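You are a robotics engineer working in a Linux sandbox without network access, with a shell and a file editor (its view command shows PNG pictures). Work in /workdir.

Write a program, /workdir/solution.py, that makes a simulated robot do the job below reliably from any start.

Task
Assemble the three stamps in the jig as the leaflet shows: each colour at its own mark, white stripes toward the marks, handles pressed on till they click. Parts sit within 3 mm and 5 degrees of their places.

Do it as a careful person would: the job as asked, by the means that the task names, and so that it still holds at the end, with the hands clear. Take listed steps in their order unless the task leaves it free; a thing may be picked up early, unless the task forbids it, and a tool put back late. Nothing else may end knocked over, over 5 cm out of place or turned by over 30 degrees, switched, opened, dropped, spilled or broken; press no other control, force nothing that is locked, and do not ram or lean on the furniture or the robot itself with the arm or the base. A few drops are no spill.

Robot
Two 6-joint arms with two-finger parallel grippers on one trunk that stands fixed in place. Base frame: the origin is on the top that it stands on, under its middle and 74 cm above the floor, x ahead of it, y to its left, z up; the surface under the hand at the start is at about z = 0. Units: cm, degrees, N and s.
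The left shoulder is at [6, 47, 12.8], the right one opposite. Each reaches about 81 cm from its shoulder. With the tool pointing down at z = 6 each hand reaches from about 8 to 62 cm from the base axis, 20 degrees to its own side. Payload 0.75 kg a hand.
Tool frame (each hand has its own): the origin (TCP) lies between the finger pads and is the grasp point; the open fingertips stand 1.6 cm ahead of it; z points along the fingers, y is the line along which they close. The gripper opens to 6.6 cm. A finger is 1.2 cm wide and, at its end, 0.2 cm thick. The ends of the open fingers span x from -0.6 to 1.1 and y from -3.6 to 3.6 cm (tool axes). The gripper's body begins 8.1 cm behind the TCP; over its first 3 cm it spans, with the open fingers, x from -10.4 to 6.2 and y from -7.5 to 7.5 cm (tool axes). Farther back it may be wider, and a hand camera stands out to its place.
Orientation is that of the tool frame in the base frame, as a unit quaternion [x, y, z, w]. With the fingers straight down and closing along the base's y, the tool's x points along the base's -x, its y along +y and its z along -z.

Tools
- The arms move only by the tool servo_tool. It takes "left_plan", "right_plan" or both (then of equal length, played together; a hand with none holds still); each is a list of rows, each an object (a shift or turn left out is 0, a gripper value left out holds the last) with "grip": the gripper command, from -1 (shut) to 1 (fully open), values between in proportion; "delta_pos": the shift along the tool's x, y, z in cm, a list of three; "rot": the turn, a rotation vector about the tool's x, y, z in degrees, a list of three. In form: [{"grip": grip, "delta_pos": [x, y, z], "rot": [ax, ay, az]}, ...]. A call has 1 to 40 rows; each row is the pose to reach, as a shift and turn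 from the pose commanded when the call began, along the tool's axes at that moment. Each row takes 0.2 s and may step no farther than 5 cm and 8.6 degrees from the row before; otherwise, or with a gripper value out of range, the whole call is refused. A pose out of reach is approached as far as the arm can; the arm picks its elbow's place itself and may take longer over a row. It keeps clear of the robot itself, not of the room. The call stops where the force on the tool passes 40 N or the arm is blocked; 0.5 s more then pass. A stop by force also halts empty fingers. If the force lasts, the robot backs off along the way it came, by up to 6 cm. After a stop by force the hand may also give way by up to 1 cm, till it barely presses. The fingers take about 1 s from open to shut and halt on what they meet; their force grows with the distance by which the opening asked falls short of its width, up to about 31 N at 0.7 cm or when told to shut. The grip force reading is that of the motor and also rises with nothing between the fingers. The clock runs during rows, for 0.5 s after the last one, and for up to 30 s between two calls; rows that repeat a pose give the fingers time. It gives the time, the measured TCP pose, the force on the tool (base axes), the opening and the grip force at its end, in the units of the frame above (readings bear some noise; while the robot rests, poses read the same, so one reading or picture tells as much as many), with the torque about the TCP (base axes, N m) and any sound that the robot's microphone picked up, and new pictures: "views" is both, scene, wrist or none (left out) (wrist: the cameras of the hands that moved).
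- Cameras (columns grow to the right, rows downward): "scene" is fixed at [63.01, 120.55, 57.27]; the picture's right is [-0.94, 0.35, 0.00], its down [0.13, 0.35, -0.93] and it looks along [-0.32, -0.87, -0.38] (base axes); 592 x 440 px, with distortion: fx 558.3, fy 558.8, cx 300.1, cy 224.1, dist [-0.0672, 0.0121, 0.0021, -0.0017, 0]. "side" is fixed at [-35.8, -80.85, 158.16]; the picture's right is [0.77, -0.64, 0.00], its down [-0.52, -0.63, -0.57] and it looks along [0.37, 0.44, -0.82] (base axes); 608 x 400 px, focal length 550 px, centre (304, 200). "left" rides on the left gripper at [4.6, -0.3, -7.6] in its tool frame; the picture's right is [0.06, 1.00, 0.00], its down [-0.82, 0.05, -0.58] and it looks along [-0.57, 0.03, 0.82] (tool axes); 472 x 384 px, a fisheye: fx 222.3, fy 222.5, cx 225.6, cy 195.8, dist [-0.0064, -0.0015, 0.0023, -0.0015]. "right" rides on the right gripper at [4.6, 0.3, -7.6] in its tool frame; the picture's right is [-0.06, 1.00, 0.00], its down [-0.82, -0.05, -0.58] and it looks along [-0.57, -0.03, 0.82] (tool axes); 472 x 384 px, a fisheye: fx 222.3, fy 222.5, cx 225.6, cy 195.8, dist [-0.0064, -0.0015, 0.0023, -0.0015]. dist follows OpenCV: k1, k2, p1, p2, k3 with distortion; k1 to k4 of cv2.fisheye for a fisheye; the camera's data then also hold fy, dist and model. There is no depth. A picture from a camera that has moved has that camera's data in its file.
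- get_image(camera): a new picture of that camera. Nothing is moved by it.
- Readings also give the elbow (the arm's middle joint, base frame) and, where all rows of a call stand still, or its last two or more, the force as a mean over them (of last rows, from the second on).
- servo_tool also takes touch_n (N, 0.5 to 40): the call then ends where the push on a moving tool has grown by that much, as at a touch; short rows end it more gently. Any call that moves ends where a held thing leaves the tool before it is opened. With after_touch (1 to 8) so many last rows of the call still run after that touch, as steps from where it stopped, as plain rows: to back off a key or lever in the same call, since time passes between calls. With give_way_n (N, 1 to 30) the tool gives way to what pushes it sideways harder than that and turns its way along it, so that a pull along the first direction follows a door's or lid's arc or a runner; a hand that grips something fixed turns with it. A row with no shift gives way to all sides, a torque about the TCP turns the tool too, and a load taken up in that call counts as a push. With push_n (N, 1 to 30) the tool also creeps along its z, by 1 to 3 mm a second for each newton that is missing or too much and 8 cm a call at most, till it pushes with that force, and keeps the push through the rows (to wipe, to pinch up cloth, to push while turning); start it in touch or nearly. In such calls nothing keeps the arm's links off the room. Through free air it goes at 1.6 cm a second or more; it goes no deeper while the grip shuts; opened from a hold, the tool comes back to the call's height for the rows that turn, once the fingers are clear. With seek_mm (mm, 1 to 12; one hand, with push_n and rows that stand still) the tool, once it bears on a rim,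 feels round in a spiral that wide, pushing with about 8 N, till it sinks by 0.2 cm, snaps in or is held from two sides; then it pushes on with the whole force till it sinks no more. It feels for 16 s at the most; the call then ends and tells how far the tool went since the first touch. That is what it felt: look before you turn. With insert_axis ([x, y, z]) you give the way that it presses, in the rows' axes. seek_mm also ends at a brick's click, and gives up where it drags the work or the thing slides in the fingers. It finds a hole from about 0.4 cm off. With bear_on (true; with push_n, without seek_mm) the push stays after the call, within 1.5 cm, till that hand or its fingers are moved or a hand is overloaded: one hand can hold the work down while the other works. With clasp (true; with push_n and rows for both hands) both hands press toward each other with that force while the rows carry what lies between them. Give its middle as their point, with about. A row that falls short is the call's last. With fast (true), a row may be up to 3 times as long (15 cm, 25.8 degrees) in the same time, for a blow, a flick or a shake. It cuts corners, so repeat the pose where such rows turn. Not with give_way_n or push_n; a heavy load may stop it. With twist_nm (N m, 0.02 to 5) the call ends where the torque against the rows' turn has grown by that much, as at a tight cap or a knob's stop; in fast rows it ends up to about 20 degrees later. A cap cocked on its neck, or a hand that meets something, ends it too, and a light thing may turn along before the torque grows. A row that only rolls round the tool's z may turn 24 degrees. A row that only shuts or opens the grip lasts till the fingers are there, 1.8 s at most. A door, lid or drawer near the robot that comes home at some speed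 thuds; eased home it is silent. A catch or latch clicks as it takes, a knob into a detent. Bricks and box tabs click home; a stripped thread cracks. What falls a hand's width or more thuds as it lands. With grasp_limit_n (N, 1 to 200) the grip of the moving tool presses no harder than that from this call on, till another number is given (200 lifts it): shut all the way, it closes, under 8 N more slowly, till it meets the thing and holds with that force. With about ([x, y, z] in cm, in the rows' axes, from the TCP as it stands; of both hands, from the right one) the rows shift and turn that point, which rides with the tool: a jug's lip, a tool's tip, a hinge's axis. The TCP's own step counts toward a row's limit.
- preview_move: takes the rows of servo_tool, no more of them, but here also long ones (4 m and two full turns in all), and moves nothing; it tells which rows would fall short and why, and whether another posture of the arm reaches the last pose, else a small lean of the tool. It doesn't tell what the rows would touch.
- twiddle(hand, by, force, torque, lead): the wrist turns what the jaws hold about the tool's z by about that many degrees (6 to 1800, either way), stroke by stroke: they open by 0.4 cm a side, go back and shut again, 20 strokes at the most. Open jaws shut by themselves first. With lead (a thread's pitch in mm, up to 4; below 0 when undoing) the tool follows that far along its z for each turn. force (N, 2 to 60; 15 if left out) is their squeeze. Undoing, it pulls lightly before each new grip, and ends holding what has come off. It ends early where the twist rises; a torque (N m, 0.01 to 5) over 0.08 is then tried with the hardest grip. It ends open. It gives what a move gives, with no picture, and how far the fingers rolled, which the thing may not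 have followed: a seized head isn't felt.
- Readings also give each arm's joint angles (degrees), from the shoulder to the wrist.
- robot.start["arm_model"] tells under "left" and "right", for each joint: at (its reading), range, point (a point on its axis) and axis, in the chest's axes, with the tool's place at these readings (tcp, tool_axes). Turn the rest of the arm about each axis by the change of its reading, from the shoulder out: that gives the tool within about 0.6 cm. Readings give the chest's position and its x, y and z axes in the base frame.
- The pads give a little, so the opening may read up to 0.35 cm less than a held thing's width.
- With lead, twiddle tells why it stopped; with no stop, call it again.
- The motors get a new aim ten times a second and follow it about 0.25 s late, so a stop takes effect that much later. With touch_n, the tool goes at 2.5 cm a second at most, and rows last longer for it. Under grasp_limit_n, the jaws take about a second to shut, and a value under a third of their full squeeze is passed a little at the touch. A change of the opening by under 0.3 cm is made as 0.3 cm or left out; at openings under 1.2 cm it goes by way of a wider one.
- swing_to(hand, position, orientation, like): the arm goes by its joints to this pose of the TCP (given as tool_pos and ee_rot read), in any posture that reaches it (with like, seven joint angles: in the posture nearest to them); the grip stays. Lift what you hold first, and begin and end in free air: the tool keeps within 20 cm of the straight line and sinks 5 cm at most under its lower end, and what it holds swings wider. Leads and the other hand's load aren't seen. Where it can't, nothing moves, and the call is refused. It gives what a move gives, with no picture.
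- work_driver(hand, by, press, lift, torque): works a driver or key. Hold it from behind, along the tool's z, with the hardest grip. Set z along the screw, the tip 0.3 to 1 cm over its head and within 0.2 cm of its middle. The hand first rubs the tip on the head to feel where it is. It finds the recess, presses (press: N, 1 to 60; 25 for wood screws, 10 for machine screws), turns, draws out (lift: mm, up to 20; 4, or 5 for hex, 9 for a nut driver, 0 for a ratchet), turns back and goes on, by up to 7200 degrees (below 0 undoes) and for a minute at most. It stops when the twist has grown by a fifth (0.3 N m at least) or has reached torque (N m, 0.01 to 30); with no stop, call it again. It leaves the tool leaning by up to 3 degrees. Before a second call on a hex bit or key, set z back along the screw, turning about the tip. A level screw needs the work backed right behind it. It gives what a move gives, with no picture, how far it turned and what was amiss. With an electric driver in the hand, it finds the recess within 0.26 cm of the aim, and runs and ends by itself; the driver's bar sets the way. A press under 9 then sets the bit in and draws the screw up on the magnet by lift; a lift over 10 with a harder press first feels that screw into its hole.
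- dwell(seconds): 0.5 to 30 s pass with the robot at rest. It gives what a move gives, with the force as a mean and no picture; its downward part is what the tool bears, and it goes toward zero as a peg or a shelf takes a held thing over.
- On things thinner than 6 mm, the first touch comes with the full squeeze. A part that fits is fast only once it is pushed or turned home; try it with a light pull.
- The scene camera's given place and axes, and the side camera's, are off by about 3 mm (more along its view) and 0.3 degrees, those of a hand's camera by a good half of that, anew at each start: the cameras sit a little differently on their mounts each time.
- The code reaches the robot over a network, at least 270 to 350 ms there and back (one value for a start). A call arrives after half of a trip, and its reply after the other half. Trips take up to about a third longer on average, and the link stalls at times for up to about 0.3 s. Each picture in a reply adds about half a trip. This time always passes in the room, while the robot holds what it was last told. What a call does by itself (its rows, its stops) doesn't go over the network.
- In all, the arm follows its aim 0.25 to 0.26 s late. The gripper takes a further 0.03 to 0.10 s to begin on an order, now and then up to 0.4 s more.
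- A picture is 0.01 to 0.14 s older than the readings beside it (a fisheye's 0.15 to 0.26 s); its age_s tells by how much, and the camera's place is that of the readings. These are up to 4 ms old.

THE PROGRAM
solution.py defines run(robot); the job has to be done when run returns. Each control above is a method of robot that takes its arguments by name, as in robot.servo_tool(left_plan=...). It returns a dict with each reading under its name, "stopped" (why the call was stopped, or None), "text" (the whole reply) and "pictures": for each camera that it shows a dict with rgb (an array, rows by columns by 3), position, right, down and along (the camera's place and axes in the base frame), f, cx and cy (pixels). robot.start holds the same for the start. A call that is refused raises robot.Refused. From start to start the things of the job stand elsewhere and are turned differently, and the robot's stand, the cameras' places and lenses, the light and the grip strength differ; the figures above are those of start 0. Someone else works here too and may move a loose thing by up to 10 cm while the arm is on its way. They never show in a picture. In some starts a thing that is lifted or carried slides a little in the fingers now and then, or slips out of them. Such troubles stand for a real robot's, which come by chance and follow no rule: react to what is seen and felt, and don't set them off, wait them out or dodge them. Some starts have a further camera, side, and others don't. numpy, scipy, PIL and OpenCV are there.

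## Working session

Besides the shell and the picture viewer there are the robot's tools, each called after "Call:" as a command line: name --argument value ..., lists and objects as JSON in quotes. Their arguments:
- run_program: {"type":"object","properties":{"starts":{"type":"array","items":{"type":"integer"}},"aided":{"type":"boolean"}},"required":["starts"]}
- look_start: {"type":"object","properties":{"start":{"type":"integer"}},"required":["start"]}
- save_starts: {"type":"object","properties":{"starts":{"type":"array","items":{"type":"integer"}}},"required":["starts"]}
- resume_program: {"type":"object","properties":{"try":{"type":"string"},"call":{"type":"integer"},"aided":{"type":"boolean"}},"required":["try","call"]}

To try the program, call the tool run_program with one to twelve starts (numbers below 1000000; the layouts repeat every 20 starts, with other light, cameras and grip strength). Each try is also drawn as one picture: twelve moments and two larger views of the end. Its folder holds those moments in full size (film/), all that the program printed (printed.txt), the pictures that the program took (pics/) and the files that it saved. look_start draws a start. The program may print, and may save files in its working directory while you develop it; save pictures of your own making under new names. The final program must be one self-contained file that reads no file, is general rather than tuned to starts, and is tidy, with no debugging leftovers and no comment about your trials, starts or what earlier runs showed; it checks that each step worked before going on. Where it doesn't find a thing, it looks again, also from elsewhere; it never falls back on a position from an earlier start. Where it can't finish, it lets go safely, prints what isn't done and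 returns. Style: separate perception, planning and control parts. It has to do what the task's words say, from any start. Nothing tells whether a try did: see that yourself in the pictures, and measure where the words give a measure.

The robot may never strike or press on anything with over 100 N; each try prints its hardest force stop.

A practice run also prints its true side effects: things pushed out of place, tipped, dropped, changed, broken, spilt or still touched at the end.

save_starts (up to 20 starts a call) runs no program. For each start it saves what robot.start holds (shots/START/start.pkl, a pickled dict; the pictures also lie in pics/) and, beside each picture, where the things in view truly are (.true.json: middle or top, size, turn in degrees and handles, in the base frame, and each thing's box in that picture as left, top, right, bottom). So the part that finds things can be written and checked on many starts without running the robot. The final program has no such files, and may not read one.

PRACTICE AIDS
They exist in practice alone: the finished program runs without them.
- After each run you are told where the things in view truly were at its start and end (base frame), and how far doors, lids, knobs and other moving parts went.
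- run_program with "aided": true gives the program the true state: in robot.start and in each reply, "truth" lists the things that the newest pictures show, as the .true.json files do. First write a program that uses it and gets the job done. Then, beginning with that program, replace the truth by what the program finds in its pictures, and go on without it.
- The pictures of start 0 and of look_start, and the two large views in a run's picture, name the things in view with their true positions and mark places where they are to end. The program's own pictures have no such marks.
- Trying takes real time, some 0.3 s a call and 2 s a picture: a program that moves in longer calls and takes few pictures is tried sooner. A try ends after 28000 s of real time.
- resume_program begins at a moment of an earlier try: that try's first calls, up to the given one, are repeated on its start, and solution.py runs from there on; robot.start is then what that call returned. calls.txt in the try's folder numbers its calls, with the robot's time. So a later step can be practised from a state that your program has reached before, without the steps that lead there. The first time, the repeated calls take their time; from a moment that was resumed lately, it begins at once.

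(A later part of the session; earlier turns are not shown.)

View /workdir/v/cut.png

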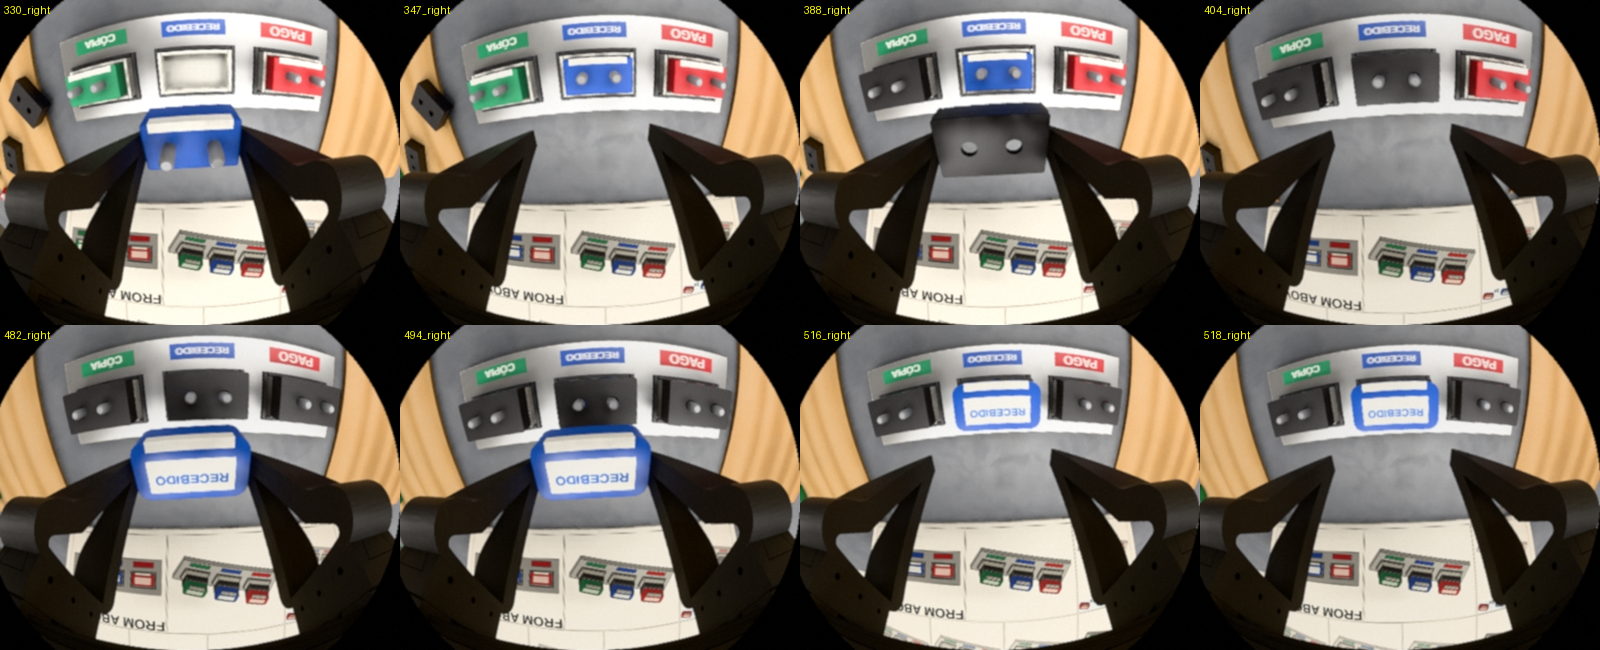

